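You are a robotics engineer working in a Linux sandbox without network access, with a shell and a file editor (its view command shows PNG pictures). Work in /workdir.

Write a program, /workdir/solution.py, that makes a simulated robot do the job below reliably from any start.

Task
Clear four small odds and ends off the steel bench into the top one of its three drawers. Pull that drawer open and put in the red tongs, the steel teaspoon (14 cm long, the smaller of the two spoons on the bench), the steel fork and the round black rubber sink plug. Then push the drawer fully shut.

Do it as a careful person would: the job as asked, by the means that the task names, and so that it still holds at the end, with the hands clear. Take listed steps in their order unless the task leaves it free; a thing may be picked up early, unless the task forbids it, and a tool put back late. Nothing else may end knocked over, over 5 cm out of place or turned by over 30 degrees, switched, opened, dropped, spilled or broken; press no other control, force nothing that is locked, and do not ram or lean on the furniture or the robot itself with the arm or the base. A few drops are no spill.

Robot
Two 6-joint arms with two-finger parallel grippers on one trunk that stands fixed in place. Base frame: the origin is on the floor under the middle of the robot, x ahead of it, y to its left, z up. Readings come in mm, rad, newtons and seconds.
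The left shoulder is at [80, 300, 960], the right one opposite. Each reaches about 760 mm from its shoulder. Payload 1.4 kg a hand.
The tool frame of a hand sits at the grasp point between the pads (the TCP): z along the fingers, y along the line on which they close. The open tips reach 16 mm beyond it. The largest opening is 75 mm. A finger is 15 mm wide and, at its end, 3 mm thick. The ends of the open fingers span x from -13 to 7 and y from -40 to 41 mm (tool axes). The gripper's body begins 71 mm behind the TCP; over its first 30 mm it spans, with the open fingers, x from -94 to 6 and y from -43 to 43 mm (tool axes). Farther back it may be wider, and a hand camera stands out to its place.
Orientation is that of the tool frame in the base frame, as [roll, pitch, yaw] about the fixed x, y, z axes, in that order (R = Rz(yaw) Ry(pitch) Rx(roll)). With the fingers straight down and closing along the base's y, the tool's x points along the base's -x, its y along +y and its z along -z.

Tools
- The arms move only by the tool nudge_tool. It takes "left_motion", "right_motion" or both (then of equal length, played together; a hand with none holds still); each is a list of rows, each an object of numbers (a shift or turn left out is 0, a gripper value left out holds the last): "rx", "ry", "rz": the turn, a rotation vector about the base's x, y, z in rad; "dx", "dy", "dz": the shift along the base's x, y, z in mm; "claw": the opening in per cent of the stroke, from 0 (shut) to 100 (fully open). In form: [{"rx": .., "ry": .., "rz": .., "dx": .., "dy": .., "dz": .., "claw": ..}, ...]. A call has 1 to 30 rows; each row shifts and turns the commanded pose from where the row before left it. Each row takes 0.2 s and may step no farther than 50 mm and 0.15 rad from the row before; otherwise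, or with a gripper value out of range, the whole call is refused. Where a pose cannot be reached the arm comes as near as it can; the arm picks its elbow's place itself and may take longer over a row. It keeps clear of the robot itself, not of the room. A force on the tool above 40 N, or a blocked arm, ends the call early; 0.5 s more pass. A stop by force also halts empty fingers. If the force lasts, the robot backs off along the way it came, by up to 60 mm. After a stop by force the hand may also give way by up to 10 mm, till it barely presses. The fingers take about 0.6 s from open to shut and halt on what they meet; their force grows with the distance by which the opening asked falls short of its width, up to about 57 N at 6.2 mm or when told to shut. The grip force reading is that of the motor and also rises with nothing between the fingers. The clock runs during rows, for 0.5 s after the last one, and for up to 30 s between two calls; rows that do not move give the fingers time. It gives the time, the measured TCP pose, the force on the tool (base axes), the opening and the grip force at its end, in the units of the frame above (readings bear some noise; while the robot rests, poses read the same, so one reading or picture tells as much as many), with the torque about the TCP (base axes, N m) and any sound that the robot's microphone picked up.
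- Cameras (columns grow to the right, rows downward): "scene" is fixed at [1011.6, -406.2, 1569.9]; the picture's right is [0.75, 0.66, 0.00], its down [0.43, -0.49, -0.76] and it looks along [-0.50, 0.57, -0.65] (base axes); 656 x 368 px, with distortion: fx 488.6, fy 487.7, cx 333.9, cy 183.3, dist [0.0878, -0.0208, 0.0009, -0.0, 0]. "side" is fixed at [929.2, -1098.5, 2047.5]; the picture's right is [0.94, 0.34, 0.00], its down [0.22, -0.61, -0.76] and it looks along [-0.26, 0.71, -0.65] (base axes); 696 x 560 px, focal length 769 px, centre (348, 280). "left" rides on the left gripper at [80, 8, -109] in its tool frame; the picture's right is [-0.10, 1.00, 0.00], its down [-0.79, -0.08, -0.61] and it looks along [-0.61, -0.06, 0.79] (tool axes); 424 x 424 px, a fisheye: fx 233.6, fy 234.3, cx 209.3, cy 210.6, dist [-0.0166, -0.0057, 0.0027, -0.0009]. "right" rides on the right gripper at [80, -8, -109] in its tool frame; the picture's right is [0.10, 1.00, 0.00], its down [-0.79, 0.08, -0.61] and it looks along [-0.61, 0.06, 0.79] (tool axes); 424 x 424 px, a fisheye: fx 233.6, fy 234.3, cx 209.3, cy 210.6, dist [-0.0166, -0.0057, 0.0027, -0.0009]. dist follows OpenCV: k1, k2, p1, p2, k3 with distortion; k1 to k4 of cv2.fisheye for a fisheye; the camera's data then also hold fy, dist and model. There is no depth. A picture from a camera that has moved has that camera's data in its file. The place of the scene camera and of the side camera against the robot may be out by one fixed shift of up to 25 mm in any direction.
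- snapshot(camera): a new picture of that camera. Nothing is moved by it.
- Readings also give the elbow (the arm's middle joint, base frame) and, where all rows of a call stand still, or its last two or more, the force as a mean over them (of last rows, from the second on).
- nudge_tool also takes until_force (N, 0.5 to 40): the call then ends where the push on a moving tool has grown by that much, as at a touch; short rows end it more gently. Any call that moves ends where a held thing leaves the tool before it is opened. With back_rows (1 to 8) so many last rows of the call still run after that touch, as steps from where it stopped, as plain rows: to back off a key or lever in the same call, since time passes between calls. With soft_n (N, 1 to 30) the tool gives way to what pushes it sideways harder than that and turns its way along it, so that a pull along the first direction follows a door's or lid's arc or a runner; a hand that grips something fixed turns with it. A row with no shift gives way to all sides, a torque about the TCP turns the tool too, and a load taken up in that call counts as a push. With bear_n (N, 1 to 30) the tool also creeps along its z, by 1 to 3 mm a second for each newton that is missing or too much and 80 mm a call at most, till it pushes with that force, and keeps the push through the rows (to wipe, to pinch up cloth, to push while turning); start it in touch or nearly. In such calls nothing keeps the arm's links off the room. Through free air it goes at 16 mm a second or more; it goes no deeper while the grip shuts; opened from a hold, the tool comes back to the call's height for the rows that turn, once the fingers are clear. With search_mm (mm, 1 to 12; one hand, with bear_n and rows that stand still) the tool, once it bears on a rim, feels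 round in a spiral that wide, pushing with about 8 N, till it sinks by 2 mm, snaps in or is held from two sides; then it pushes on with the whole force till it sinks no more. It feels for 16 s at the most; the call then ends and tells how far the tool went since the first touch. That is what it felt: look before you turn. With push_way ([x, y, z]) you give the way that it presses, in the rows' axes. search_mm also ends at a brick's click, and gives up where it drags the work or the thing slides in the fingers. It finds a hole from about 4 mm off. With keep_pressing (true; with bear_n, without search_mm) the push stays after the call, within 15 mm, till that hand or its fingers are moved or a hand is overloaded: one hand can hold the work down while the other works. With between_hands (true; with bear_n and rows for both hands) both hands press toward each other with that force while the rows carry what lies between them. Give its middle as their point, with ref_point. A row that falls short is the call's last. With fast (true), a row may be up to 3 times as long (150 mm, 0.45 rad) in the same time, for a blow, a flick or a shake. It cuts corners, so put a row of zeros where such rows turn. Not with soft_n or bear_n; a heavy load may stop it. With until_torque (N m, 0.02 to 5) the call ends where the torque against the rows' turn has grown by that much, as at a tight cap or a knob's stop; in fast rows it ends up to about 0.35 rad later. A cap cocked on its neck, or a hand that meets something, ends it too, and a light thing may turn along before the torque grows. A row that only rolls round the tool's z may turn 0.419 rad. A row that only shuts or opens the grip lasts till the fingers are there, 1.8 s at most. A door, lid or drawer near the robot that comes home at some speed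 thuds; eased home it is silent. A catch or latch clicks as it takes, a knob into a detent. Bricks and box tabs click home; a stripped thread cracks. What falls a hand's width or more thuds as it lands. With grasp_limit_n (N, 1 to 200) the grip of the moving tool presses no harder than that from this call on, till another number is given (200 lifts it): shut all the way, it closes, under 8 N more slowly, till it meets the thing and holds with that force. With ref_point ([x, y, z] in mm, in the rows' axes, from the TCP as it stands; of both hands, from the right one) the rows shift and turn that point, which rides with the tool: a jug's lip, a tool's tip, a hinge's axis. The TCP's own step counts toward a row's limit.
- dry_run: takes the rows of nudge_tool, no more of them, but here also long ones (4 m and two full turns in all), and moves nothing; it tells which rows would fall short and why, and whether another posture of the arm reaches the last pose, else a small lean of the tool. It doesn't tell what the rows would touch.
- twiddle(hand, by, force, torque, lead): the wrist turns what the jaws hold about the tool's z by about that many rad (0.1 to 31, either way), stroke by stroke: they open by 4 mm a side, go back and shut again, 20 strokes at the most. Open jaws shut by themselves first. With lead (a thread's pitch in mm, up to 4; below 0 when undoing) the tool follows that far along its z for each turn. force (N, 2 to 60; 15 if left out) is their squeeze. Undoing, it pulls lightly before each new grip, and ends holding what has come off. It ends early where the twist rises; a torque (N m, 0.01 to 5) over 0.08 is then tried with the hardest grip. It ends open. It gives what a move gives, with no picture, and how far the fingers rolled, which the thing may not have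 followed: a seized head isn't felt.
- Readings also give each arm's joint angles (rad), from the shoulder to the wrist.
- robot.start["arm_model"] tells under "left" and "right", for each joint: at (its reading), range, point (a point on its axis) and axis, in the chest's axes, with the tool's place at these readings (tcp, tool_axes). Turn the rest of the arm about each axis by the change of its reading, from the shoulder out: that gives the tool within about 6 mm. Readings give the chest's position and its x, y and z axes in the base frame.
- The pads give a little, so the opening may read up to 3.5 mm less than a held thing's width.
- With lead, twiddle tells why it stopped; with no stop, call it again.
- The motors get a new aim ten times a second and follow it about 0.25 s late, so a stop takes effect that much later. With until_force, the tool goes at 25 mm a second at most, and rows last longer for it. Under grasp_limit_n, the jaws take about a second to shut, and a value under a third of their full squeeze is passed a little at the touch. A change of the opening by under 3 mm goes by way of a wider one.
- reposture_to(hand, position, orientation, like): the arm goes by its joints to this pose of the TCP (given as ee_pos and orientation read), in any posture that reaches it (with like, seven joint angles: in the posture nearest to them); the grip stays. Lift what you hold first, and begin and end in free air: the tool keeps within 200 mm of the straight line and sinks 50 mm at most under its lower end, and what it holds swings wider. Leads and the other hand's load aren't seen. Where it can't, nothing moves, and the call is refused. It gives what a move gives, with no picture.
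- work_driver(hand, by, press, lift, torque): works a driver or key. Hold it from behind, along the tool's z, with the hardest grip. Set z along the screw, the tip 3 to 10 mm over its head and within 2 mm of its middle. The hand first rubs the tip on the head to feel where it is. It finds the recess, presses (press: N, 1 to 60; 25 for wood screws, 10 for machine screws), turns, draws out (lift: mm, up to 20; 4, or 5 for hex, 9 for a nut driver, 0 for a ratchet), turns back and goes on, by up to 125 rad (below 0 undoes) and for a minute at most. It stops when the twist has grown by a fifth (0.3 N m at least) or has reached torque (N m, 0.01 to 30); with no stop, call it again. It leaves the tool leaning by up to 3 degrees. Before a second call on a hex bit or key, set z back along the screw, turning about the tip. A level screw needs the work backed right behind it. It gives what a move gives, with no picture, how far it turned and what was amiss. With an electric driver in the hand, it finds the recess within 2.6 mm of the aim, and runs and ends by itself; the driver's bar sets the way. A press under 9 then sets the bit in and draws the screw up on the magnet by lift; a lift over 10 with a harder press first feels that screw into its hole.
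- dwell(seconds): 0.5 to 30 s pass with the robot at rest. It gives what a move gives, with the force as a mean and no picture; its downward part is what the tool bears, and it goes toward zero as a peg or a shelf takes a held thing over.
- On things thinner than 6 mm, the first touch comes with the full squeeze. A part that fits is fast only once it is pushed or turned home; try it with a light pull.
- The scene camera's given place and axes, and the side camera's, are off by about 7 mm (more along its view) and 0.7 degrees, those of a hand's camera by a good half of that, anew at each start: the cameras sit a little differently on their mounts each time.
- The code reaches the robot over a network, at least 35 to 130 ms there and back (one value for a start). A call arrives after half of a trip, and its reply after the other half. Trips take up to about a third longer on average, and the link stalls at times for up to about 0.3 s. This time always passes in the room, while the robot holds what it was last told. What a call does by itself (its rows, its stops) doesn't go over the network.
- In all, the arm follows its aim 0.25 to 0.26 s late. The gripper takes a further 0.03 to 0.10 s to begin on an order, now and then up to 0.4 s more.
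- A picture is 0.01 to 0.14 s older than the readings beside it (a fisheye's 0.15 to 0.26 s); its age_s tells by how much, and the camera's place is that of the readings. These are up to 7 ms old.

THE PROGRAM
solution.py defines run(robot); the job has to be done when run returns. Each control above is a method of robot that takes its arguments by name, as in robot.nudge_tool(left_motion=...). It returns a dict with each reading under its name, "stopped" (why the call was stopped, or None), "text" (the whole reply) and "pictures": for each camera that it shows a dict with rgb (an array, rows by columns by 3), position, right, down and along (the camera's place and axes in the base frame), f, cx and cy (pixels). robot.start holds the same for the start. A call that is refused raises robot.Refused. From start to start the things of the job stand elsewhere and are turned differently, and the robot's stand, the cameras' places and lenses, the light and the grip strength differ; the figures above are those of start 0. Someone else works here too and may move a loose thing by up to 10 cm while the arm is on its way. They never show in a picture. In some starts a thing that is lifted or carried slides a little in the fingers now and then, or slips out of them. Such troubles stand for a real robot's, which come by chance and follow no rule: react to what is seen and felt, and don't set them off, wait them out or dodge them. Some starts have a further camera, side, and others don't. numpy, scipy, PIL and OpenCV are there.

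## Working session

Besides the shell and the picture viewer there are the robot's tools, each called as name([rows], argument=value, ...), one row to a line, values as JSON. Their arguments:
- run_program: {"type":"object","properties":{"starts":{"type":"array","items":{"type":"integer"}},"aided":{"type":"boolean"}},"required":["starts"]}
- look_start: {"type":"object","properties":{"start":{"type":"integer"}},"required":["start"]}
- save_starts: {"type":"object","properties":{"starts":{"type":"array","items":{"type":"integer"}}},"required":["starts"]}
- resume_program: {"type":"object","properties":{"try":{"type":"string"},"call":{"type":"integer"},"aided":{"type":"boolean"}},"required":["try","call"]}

Start 0 reads:
clock: 0.0
left_ee_pos: [306.2, 301.5, 884.4]
left_orientation: [3.134, 0.004, 3.138]
left_force: [-1.0, 0.6, -0.4]
left_torque: [-0.01, -0.01, -0.01]
left_gripper_width: 75.0
left_grip_force: 0.1
left_joint angles: [0.0, 0.138, 0.0, 2.065, 0.934, 1.578, -0.005]
left_elbow: [116.2, 299.9, 1221.2]
right_ee_pos: [396.8, -302.8, 884.3]
right_orientation: [-3.135, 0.0, -3.14]
right_force: [-0.5, -0.5, -0.2]
right_torque: [0.01, 0.0, 0.02]
right_gripper_width: 75.0
right_grip_force: 0.2
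right_joint angles: [-0.003, 0.466, 0.0, 1.63, 1.044, 1.578, -0.005]
right_elbow: [199.0, -301.1, 1195.9]
chest position: [0.2, 0.1, 960.3]
chest axes: [[1.0, 0.0, 0.0], [0.0, 1.0, 0.0], [0.0, 0.0, 1.0]]
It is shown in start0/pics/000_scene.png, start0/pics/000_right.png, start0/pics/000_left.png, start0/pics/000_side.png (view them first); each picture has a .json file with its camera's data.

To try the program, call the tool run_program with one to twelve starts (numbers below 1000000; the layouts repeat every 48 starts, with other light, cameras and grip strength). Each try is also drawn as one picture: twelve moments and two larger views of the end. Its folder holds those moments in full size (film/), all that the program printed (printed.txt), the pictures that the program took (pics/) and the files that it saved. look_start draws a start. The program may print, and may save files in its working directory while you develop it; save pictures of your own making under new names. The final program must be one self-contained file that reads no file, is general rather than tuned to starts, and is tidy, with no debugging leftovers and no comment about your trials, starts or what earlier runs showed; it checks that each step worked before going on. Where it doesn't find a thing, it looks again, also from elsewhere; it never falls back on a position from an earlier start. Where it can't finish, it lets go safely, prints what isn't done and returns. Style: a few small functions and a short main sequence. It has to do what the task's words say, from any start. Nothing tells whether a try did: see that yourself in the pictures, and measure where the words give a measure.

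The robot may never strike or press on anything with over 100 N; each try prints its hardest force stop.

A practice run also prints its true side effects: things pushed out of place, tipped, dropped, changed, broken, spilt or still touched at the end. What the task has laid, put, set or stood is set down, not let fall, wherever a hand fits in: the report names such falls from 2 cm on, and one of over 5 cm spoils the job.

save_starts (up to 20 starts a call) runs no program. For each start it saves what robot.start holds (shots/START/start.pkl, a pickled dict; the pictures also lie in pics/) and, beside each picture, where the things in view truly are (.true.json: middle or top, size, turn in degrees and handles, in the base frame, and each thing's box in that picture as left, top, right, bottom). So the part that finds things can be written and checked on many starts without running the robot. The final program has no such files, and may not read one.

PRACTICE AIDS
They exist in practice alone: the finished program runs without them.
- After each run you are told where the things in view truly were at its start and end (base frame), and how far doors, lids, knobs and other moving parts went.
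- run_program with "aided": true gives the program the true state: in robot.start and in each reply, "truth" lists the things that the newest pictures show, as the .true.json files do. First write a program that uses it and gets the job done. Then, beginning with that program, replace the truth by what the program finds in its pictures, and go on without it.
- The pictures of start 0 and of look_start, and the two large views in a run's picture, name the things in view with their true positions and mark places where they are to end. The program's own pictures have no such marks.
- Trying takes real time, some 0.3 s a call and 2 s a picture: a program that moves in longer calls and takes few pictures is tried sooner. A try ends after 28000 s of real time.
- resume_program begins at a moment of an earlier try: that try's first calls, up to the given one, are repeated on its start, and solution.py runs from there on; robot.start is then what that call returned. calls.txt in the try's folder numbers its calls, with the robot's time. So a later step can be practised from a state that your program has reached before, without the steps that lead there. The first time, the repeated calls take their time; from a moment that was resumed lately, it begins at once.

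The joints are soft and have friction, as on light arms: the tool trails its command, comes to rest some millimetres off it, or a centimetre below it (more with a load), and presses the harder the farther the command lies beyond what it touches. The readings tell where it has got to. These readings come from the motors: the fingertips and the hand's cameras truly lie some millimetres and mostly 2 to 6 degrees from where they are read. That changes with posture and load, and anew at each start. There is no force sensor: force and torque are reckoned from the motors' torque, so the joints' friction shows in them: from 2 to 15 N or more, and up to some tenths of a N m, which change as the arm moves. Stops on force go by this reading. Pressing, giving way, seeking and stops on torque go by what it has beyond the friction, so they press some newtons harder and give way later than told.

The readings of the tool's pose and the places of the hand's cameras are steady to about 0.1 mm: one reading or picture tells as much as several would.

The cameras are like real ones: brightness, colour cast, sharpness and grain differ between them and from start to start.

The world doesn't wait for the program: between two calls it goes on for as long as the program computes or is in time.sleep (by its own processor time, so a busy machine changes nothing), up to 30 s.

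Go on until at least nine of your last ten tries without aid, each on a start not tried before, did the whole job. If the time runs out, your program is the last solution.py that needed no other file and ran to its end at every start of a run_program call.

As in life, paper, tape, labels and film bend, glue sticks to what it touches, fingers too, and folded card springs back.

```bash
cd /workdir; ls -laR . | head -50; cat start0/pics/*.json; nproc; free -g; python3 -V; python3 -c "import cv2, scipy, numpy; print(cv2.__version__, scipy.__version__, numpy.__version__)"; pip list 2>/dev/null
```

```text
.:
total 16
drwxr-xr-x  4 agent agent 4096 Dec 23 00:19 .
drwxr-xr-x 22 root  root  4096 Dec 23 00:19 ..
drwxr-xr-x  2 agent agent 4096 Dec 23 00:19 pics
drwxr-xr-x  3 agent agent 4096 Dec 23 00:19 start0

./pics:
total 8
drwxr-xr-x 2 agent agent 4096 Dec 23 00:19 .
drwxr-xr-x 4 agent agent 4096 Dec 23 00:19 ..

./start0:
total 12
drwxr-xr-x 3 agent agent 4096 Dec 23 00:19 .
drwxr-xr-x 4 agent agent 4096 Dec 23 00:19 ..
drwxr-xr-x 2 agent agent 4096 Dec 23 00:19 pics

./start0/pics:
total 1512
drwxr-xr-x 2 agent agent   4096 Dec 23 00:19 .
drwxr-xr-x 3 agent agent   4096 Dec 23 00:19 ..
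-rw-r--r-- 1 agent agent    273 Jan  1  1970 000_left.json
-rw-r--r-- 1 agent agent 278128 Jan  1  1970 000_left.png
-rw-r--r-- 1 agent agent    274 Jan  1  1970 000_right.json
-rw-r--r-- 1 agent agent 214590 Jan  1  1970 000_right.png
-rw-r--r-- 1 agent agent    273 Jan  1  1970 000_scene.json
-rw-r--r-- 1 agent agent 410192 Jan  1  1970 000_scene.png
-rw-r--r-- 1 agent agent    195 Jan  1  1970 000_side.json
-rw-r--r-- 1 agent agent 613970 Jan  1  1970 000_side.png
{"position": [225.5, 308.8, 993.4], "right": [0.0998, 0.995, 0.0089], "down": [0.7852, -0.0843, 0.6135], "along": [0.6112, -0.0543, -0.7896], "f": 233.6, "cx": 209.3, "cy": 210.6, "fy": 234.3, "dist": [-0.0166, -0.0057, 0.0027, -0.0009], "model": "fisheye", "age_s": 0.227}{"position": [316.6, -309.8, 993.1], "right": [-0.0999, 0.995, -0.0067], "down": [0.7869, 0.0831, 0.6115], "along": [0.6089, 0.0558, -0.7913], "f": 233.6, "cx": 209.3, "cy": 210.6, "fy": 234.3, "dist": [-0.0166, -0.0057, 0.0027, -0.0009], "model": "fisheye", "age_s": 0.177}{"position": [1011.6, -406.2, 1569.9], "right": [0.7527, 0.6583, 0.0], "down": [0.4311, -0.4929, -0.7558], "along": [-0.4976, 0.5689, -0.6548], "f": 488.6, "cx": 333.9, "cy": 183.3, "fy": 487.7, "dist": [0.0878, -0.0208, 0.0009, -0.0, 0], "model": "radial", "age_s": 0.076}{"position": [929.2, -1098.5, 2047.5], "right": [0.9388, 0.3445, 0.0], "down": [0.2237, -0.6095, -0.7606], "along": [-0.262, 0.714, -0.6493], "f": 769.3, "cx": 348.0, "cy": 280.0, "age_s": 0.093}2
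               total        used        free      shared  buff/cache   available
Mem:               3           0           3           0           0           3
Swap:              0           0           0
Python 3.13.15
4.12.0 1.16.1 2.3.5
```

View /workdir/start0/pics/000_scene.png

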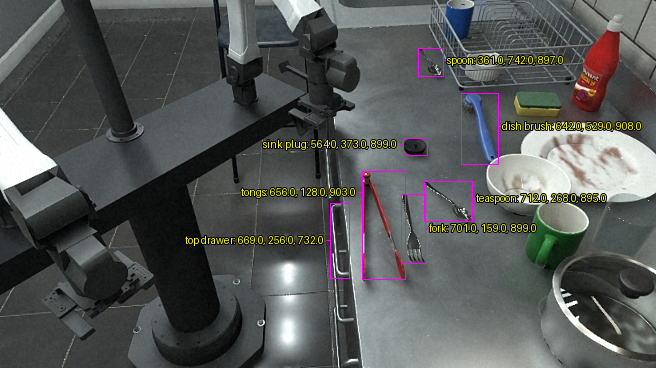

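View /workdir/start0/pics/000_right.png

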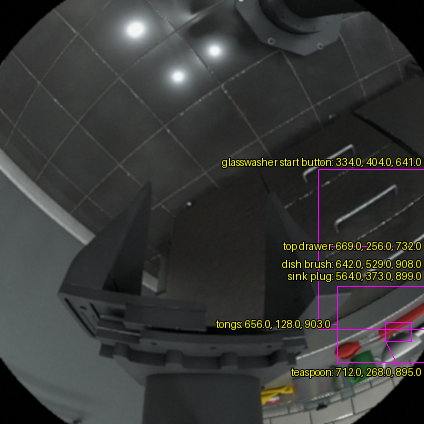

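View /workdir/start0/pics/000_left.png

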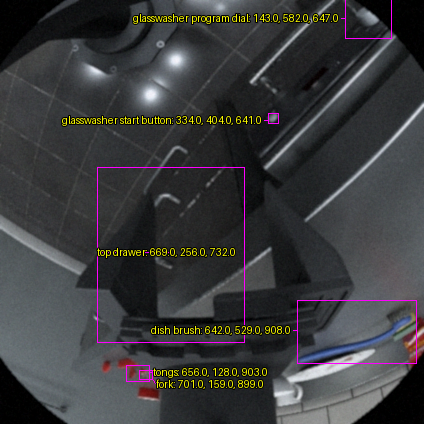

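View /workdir/start0/pics/000_side.png

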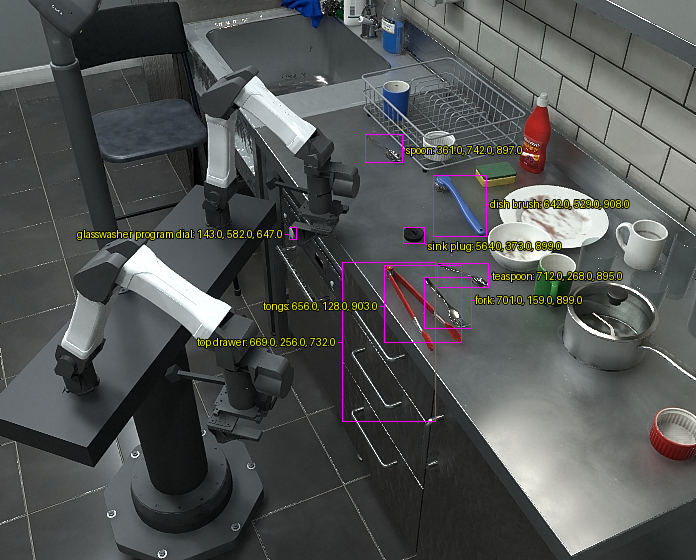

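save_starts(starts=[0,1,2,3,4,5,6,7,8,9,10,11,12,13,14,15,16,17,18,19])

```text
shots/0: start.pkl, pics/000_scene.true.json, pics/000_right.true.json, pics/000_left.true.json, pics/000_side.true.json
shots/1: start.pkl, pics/000_scene.true.json, pics/000_right.true.json, pics/000_left.true.json, pics/000_side.true.json
shots/2: start.pkl, pics/000_scene.true.json, pics/000_right.true.json, pics/000_left.true.json, pics/000_side.true.json
shots/3: start.pkl, pics/000_scene.true.json, pics/000_right.true.json, pics/000_left.true.json, pics/000_side.true.json
shots/4: start.pkl, pics/000_scene.true.json, pics/000_right.true.json, pics/000_left.true.json, pics/000_side.true.json
shots/5: start.pkl, pics/000_scene.true.json, pics/000_right.true.json, pics/000_left.true.json, pics/000_side.true.json
shots/6: start.pkl, pics/000_scene.true.json, pics/000_right.true.json, pics/000_left.true.json, pics/000_side.true.json
shots/7: start.pkl, pics/000_scene.true.json, pics/000_right.true.json, pics/000_left.true.json, pics/000_side.true.json
shots/8: start.pkl, pics/000_scene.true.json, pics/000_right.true.json, pics/000_left.true.json, pics/000_side.true.json
shots/9: start.pkl, pics/000_scene.true.json, pics/000_right.true.json, pics/000_left.true.json, pics/000_side.true.json
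shots/10: start.pkl, pics/000_scene.true.json, pics/000_right.true.json, pics/000_left.true.json, pics/000_side.true.json
shots/11: start.pkl, pics/000_scene.true.json, pics/000_right.true.json, pics/000_left.true.json, pics/000_side.true.json
shots/12: start.pkl, pics/000_scene.true.json, pics/000_right.true.json, pics/000_left.true.json, pics/000_side.true.json
shots/13: start.pkl, pics/000_scene.true.json, pics/000_right.true.json, pics/000_left.true.json, pics/000_side.true.json
shots/14: start.pkl, pics/000_scene.true.json, pics/000_right.true.json, pics/000_left.true.json, pics/000_side.true.json
shots/15: start.pkl, pics/000_scene.true.json, pics/000_right.true.json, pics/000_left.true.json, pics/000_side.true.json
shots/16: start.pkl, pics/000_scene.true.json, pics/000_right.true.json, pics/000_left.true.json, pics/000_side.true.json
shots/17: start.pkl, pics/000_scene.true.json, pics/000_right.true.json, pics/000_left.true.json, pics/000_side.true.json
shots/18: start.pkl, pics/000_scene.true.json, pics/000_right.true.json, pics/000_left.true.json, pics/000_side.true.json
shots/19: start.pkl, pics/000_scene.true.json, pics/000_right.true.json, pics/000_left.true.json, pics/000_side.true.json
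```

```bash
cd /workdir; ls -la shots/0 shots/0/pics; cat shots/0/pics/000_side.true.json; echo; cat shots/0/pics/000_scene.true.json; echo; python3 -c "
import pickle
s=pickle.load(open('shots/0/start.pkl','rb'))
for k,v in s.items():
    if k=='pictures':
        for c,p in v.items(): print(c,{a:(b if a!='rgb' else b.shape) for a,b in p.items()})
    else: print(k,repr(v))
"
```

```text
shots/0:
total 2920
drwxr-xr-x  3 agent agent    4096 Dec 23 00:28 .
drwxr-xr-x 22 agent agent    4096 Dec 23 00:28 ..
drwxr-xr-x  2 agent agent    4096 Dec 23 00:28 pics
-rw-r--r--  1 agent agent 2977484 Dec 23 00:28 start.pkl

shots/0/pics:
total 1524
drwxr-xr-x 2 agent agent   4096 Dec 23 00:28 .
drwxr-xr-x 3 agent agent   4096 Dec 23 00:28 ..
-rw-r--r-- 1 agent agent    273 Jan  1  1970 000_left.json
-rw-r--r-- 1 agent agent 282363 Jan  1  1970 000_left.png
-rw-r--r-- 1 agent agent   1821 Jan  1  1970 000_left.true.json
-rw-r--r-- 1 agent agent    274 Jan  1  1970 000_right.json
-rw-r--r-- 1 agent agent 213226 Jan  1  1970 000_right.png
-rw-r--r-- 1 agent agent   1824 Jan  1  1970 000_right.true.json
-rw-r--r-- 1 agent agent    273 Jan  1  1970 000_scene.json
-rw-r--r-- 1 agent agent 416311 Jan  1  1970 000_scene.png
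-rw-r--r-- 1 agent agent   1850 Jan  1  1970 000_scene.true.json
-rw-r--r-- 1 agent agent    195 Jan  1  1970 000_side.json
-rw-r--r-- 1 agent agent 598522 Jan  1  1970 000_side.png
-rw-r--r-- 1 agent agent   1882 Jan  1  1970 000_side.true.json
{"time_s": 0.0, "things": [{"name": "top drawer", "centre": [669.0, 256.0, 732.0], "handles": [[540.0, 124.0, 778.0], [540.0, 124.0, 778.0]], "moves": "slides", "axis": [-0.71, -0.71, 0.0], "now": 0.0, "shut_open": [0.0, 420.0], "box": [342, 262, 435, 421]}, {"name": "tongs", "centre": [656.0, 128.0, 903.0], "size": [269.0, 45.0, 30.0], "yaw": -45.0, "tilt": 0, "foot_top_z": [888.0, 918.0], "handles": [[623.0, 141.0, 903.0]], "box": [384, 265, 461, 342]}, {"name": "teaspoon", "centre": [712.0, 268.0, 895.0], "size": [140.0, 29.0, 14.0], "yaw": -21.0, "tilt": 0, "foot_top_z": [888.0, 902.0], "handles": [[694.0, 275.0, 895.0]], "box": [437, 263, 488, 287]}, {"name": "fork", "centre": [701.0, 159.0, 899.0], "size": [195.0, 25.0, 22.0], "yaw": -48.0, "tilt": 0, "foot_top_z": [888.0, 910.0], "handles": [[682.0, 179.0, 895.0]], "box": [424, 277, 471, 328]}, {"name": "sink plug", "centre": [564.0, 373.0, 899.0], "size": [53.0, 53.0, 23.0], "yaw": -44.0, "tilt": 0, "foot_top_z": [888.0, 911.0], "box": [403, 227, 424, 243]}, {"name": "glasswasher start button", "centre": [334.0, 404.0, 641.0], "handles": [[332.0, 403.0, 641.0]], "moves": "slides", "axis": [0.71, 0.71, 0.0], "now": -0.0, "shut_open": [0.0, 2.0]}, {"name": "glasswasher program dial", "centre": [143.0, 582.0, 647.0], "handles": [[142.0, 580.0, 647.0]], "moves": "turns", "axis": [0.71, 0.71, 0.0], "pivot": [151.0, 590.0, 647.0], "now": 0.0, "shut_open": [0.0, 240.0], "box": [289, 227, 296, 239]}, {"name": "dish brush", "centre": [642.0, 529.0, 908.0], "size": [250.0, 50.0, 39.0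], "yaw": 131.0, "tilt": 0, "foot_top_z": [888.0, 927.0], "handles": [[685.0, 480.0, 901.0]], "box": [433, 175, 486, 236]}, {"name": "spoon", "centre": [361.0, 742.0, 897.0], "size": [189.0, 39.0, 18.0], "yaw": -41.0, "tilt": 0, "foot_top_z": [888.0, 906.0], "handles": [[341.0, 760.0, 896.0]], "box": [365, 134, 402, 162]}]}
{"time_s": 0.0, "things": [{"name": "top drawer", "centre": [669.0, 256.0, 732.0], "handles": [[540.0, 124.0, 778.0], [540.0, 124.0, 778.0]], "moves": "slides", "axis": [-0.71, -0.71, 0.0], "now": 0.0, "shut_open": [0.0, 420.0], "box": [330, 203, 349, 278]}, {"name": "tongs", "centre": [656.0, 128.0, 903.0], "size": [269.0, 45.0, 30.0], "yaw": -45.0, "tilt": 0, "foot_top_z": [888.0, 918.0], "handles": [[623.0, 141.0, 903.0]], "box": [362, 171, 405, 279]}, {"name": "teaspoon", "centre": [712.0, 268.0, 895.0], "size": [140.0, 29.0, 14.0], "yaw": -21.0, "tilt": 0, "foot_top_z": [888.0, 902.0], "handles": [[694.0, 275.0, 895.0]], "box": [424, 181, 472, 221]}, {"name": "fork", "centre": [701.0, 159.0, 899.0], "size": [195.0, 25.0, 22.0], "yaw": -48.0, "tilt": 0, "foot_top_z": [888.0, 910.0], "handles": [[682.0, 179.0, 895.0]], "box": [401, 194, 425, 263]}, {"name": "sink plug", "centre": [564.0, 373.0, 899.0], "size": [53.0, 53.0, 23.0], "yaw": -44.0, "tilt": 0, "foot_top_z": [888.0, 911.0], "box": [403, 138, 427, 155]}, {"name": "glasswasher start button", "centre": [334.0, 404.0, 641.0], "handles": [[332.0, 403.0, 641.0]], "moves": "slides", "axis": [0.71, 0.71, 0.0], "now": -0.0, "shut_open": [0.0, 2.0]}, {"name": "glasswasher program dial", "centre": [143.0, 582.0, 647.0], "handles": [[142.0, 580.0, 647.0]], "moves": "turns", "axis": [0.71, 0.71, 0.0], "pivot": [151.0, 590.0, 647.0], "now": 0.0, "shut_open": [0.0, 240.0]}, {"name": "dish brush", "centre":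 [642.0, 529.0, 908.0], "size": [250.0, 50.0, 39.0], "yaw": 131.0, "tilt": 0, "foot_top_z": [888.0, 927.0], "handles": [[685.0, 480.0, 901.0]], "box": [461, 93, 498, 164]}, {"name": "spoon", "centre": [361.0, 742.0, 897.0], "size": [189.0, 39.0, 18.0], "yaw": -41.0, "tilt": 0, "foot_top_z": [888.0, 906.0], "handles": [[341.0, 760.0, 896.0]], "box": [418, 48, 443, 76]}]}
stopped None
text 'clock: 0.0\nleft_ee_pos: [306.2, 301.5, 884.4]\nleft_orientation: [3.134, 0.004, 3.138]\nleft_force: [-1.0, 0.6, -0.4]\nleft_torque: [-0.01, -0.01, -0.01]\nleft_gripper_width: 75.0\nleft_grip_force: 0.1\nleft_joint angles: [0.0, 0.138, 0.0, 2.065, 0.934, 1.578, -0.005]\nleft_elbow: [116.2, 299.9, 1221.2]\nright_ee_pos: [396.8, -302.8, 884.3]\nright_orientation: [-3.135, 0.0, -3.14]\nright_force: [-0.5, -0.5, -0.2]\nright_torque: [0.01, 0.0, 0.02]\nright_gripper_width: 75.0\nright_grip_force: 0.2\nright_joint angles: [-0.003, 0.466, 0.0, 1.63, 1.044, 1.578, -0.005]\nright_elbow: [199.0, -301.1, 1195.9]\nchest position: [0.2, 0.1, 960.3]\nchest axes: [[1.0, 0.0, 0.0], [0.0, 1.0, 0.0], [0.0, 0.0, 1.0]]'
clock 0.0
left_ee_pos [306.2, 301.5, 884.4]
left_orientation [3.134, 0.004, 3.138]
left_force [-1.0, 0.6, -0.4]
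left_torque [-0.01, -0.01, -0.01]
left_gripper_width 75.0
left_grip_force 0.1
left_joint angles [0.0, 0.138, 0.0, 2.065, 0.934, 1.578, -0.005]
left_elbow [116.2, 299.9, 1221.2]
right_ee_pos [396.8, -302.8, 884.3]
right_orientation [-3.135, 0.0, -3.14]
right_force [-0.5, -0.5, -0.2]
right_torque [0.01, 0.0, 0.02]
right_gripper_width 75.0
right_grip_force 0.2
right_joint angles [-0.003, 0.466, 0.0, 1.63, 1.044, 1.578, -0.005]
right_elbow [199.0, -301.1, 1195.9]
chest position [0.2, 0.1, 960.3]
chest axes [[1.0, 0.0, 0.0], [0.0, 1.0, 0.0], [0.0, 0.0, 1.0]]
scene {'position': array([1011.6, -406.2, 1569.9]), 'right': array([0.7527, 0.6583, 0.    ]), 'down': array([ 0.4311, -0.4929, -0.7558]), 'along': array([-0.4976,  0.5689, -0.6548]), 'f': 488.6, 'cx': 333.9, 'cy': 183.3, 'fy': 487.7, 'dist': array([ 0.0878, -0.0208,  0.0009, -0.    ,  0.    ]), 'model': 'radial', 'age_s': 0.076, 'rgb': (368, 656, 3)}
right {'position': array([ 316.6, -309.8,  993.1]), 'right': array([-0.0999,  0.995 , -0.0067]), 'down': array([0.7869, 0.0831, 0.6115]), 'along': array([ 0.6089,  0.0558, -0.7913]), 'f': 233.6, 'cx': 209.3, 'cy': 210.6, 'fy': 234.3, 'dist': array([-0.0166, -0.0057,  0.0027, -0.0009]), 'model': 'fisheye', 'age_s': 0.177, 'rgb': (424, 424, 3)}
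left {'position': array([225.5, 308.8, 993.4]), 'right': array([0.0998, 0.995 , 0.0089]), 'down': array([ 0.7852, -0.0843,  0.6135]), 'along': array([ 0.6112, -0.0543, -0.7896]), 'f': 233.6, 'cx': 209.3, 'cy': 210.6, 'fy': 234.3, 'dist': array([-0.0166, -0.0057,  0.0027, -0.0009]), 'model': 'fisheye', 'age_s': 0.227, 'rgb': (424, 424, 3)}
side {'position': array([  929.2, -1098.5,  2047.5]), 'right': array([0.9388, 0.3445, 0.    ]), 'down': array([ 0.2237, -0.6095, -0.7606]), 'along': array([-0.262 ,  0.714 , -0.6493]), 'f': 769.3, 'cx': 348.0, 'cy': 280.0, 'age_s': 0.093, 'rgb': (560, 696, 3)}
arm_model {'left': {'at': [-0.00052, 0.13875, 0.0, 2.06525, 0.93445, 1.57865, -0.00454], 'range': [[-2.58309, 3.01942], [-1.53589, 2.05949], [0.0, 0.0], [0.03491, 3.05433], [-1.53589, 1.53589], [0.03491, 3.10669], [-2.05949, 2.05949]], 'point': [[60.0, 300.0, -40.9], [80.0, 300.0, 0.0], [80.0, 300.0, 0.0], [116.5, 300.0, 261.5], [349.5, 300.1, 164.9], [389.2, 300.1, 91.0], [349.8, 300.4, 55.6]], 'axis': [[0.0, 0.0, -1.0], [-0.0004, 1.0, 0.0], [0.0, 0.0, 0.0], [-0.0004, 1.0, 0.0], [-0.0004, 1.0, 0.0], [1.0, 0.0004, 0.0031], [-0.0031, -0.0078, 1.0]], 'slides': [False, False, False, False, False, False, False], 'tcp': [306.3, 301.6, -75.6], 'tool_axes': [[-1.0, 0.0042, -0.0031], [0.0041, 1.0, 0.0078], [0.0031, 0.0078, -1.0]]}, 'right': {'at': [-0.00401, 0.46688, 0.0, 1.63014, 1.04441, 1.57848, -0.00506], 'range': [[-2.58309, 3.01942], [-1.53589, 2.05949], [0.0, 0.0], [0.03491, 3.05433], [-1.53589, 1.53589], [0.03491, 3.10669], [-2.05949, 2.05949]], 'point': [[60.0, -300.0, -40.9], [80.0, -300.1, 0.0], [80.0, -300.1, 0.0], [198.8, -300.5, 235.8], [440.8, -301.5, 164.6], [480.3, -301.7, 90.6], [440.8, -301.8, 55.3]], 'axis': [[0.0, 0.0, 1.0], [0.004, 1.0, 0.0], [0.0, 0.0, 0.0], [0.004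, 1.0, 0.0], [0.004, 1.0, 0.0], [-1.0, 0.004, -0.0003], [0.0002, -0.0076, -1.0]], 'slides': [False, False, False, False, False, False, False], 'tcp': [396.9, -302.9, -75.7], 'tool_axes': [[-1.0, -0.0011, -0.0002], [-0.0011, 1.0, -0.0076], [0.0002, -0.0076, -1.0]]}}
```

save_starts(starts=[20,21,22,23,24,25,26,27,28,29,30,31,32,33,34,35,36,37,38,39])

```text
shots/20: start.pkl, pics/000_scene.true.json, pics/000_right.true.json, pics/000_left.true.json, pics/000_side.true.json
shots/21: start.pkl, pics/000_scene.true.json, pics/000_right.true.json, pics/000_left.true.json, pics/000_side.true.json
shots/22: start.pkl, pics/000_scene.true.json, pics/000_right.true.json, pics/000_left.true.json, pics/000_side.true.json
shots/23: start.pkl, pics/000_scene.true.json, pics/000_right.true.json, pics/000_left.true.json, pics/000_side.true.json
shots/24: start.pkl, pics/000_scene.true.json, pics/000_right.true.json, pics/000_left.true.json, pics/000_side.true.json
shots/25: start.pkl, pics/000_scene.true.json, pics/000_right.true.json, pics/000_left.true.json, pics/000_side.true.json
shots/26: start.pkl, pics/000_scene.true.json, pics/000_right.true.json, pics/000_left.true.json, pics/000_side.true.json
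shots/27: start.pkl, pics/000_scene.true.json, pics/000_right.true.json, pics/000_left.true.json, pics/000_side.true.json
shots/28: start.pkl, pics/000_scene.true.json, pics/000_right.true.json, pics/000_left.true.json, pics/000_side.true.json
shots/29: start.pkl, pics/000_scene.true.json, pics/000_right.true.json, pics/000_left.true.json, pics/000_side.true.json
shots/30: start.pkl, pics/000_scene.true.json, pics/000_right.true.json, pics/000_left.true.json, pics/000_side.true.json
shots/31: start.pkl, pics/000_scene.true.json, pics/000_right.true.json, pics/000_left.true.json, pics/000_side.true.json
shots/32: start.pkl, pics/000_scene.true.json, pics/000_right.true.json, pics/000_left.true.json, pics/000_side.true.json
shots/33: start.pkl, pics/000_scene.true.json, pics/000_right.true.json, pics/000_left.true.json, pics/000_side.true.json
shots/34: start.pkl, pics/000_scene.true.json, pics/000_right.true.json, pics/000_left.true.json, pics/000_side.true.json
shots/35: start.pkl, pics/000_scene.true.json, pics/000_right.true.json, pics/000_left.true.json, pics/000_side.true.json
shots/36: start.pkl, pics/000_scene.true.json, pics/000_right.true.json, pics/000_left.true.json, pics/000_side.true.json
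shots/37: start.pkl, pics/000_scene.true.json, pics/000_right.true.json, pics/000_left.true.json, pics/000_side.true.json
shots/38: start.pkl, pics/000_scene.true.json, pics/000_right.true.json, pics/000_left.true.json, pics/000_side.true.json
shots/39: start.pkl, pics/000_scene.true.json, pics/000_right.true.json, pics/000_left.true.json, pics/000_side.true.json
```

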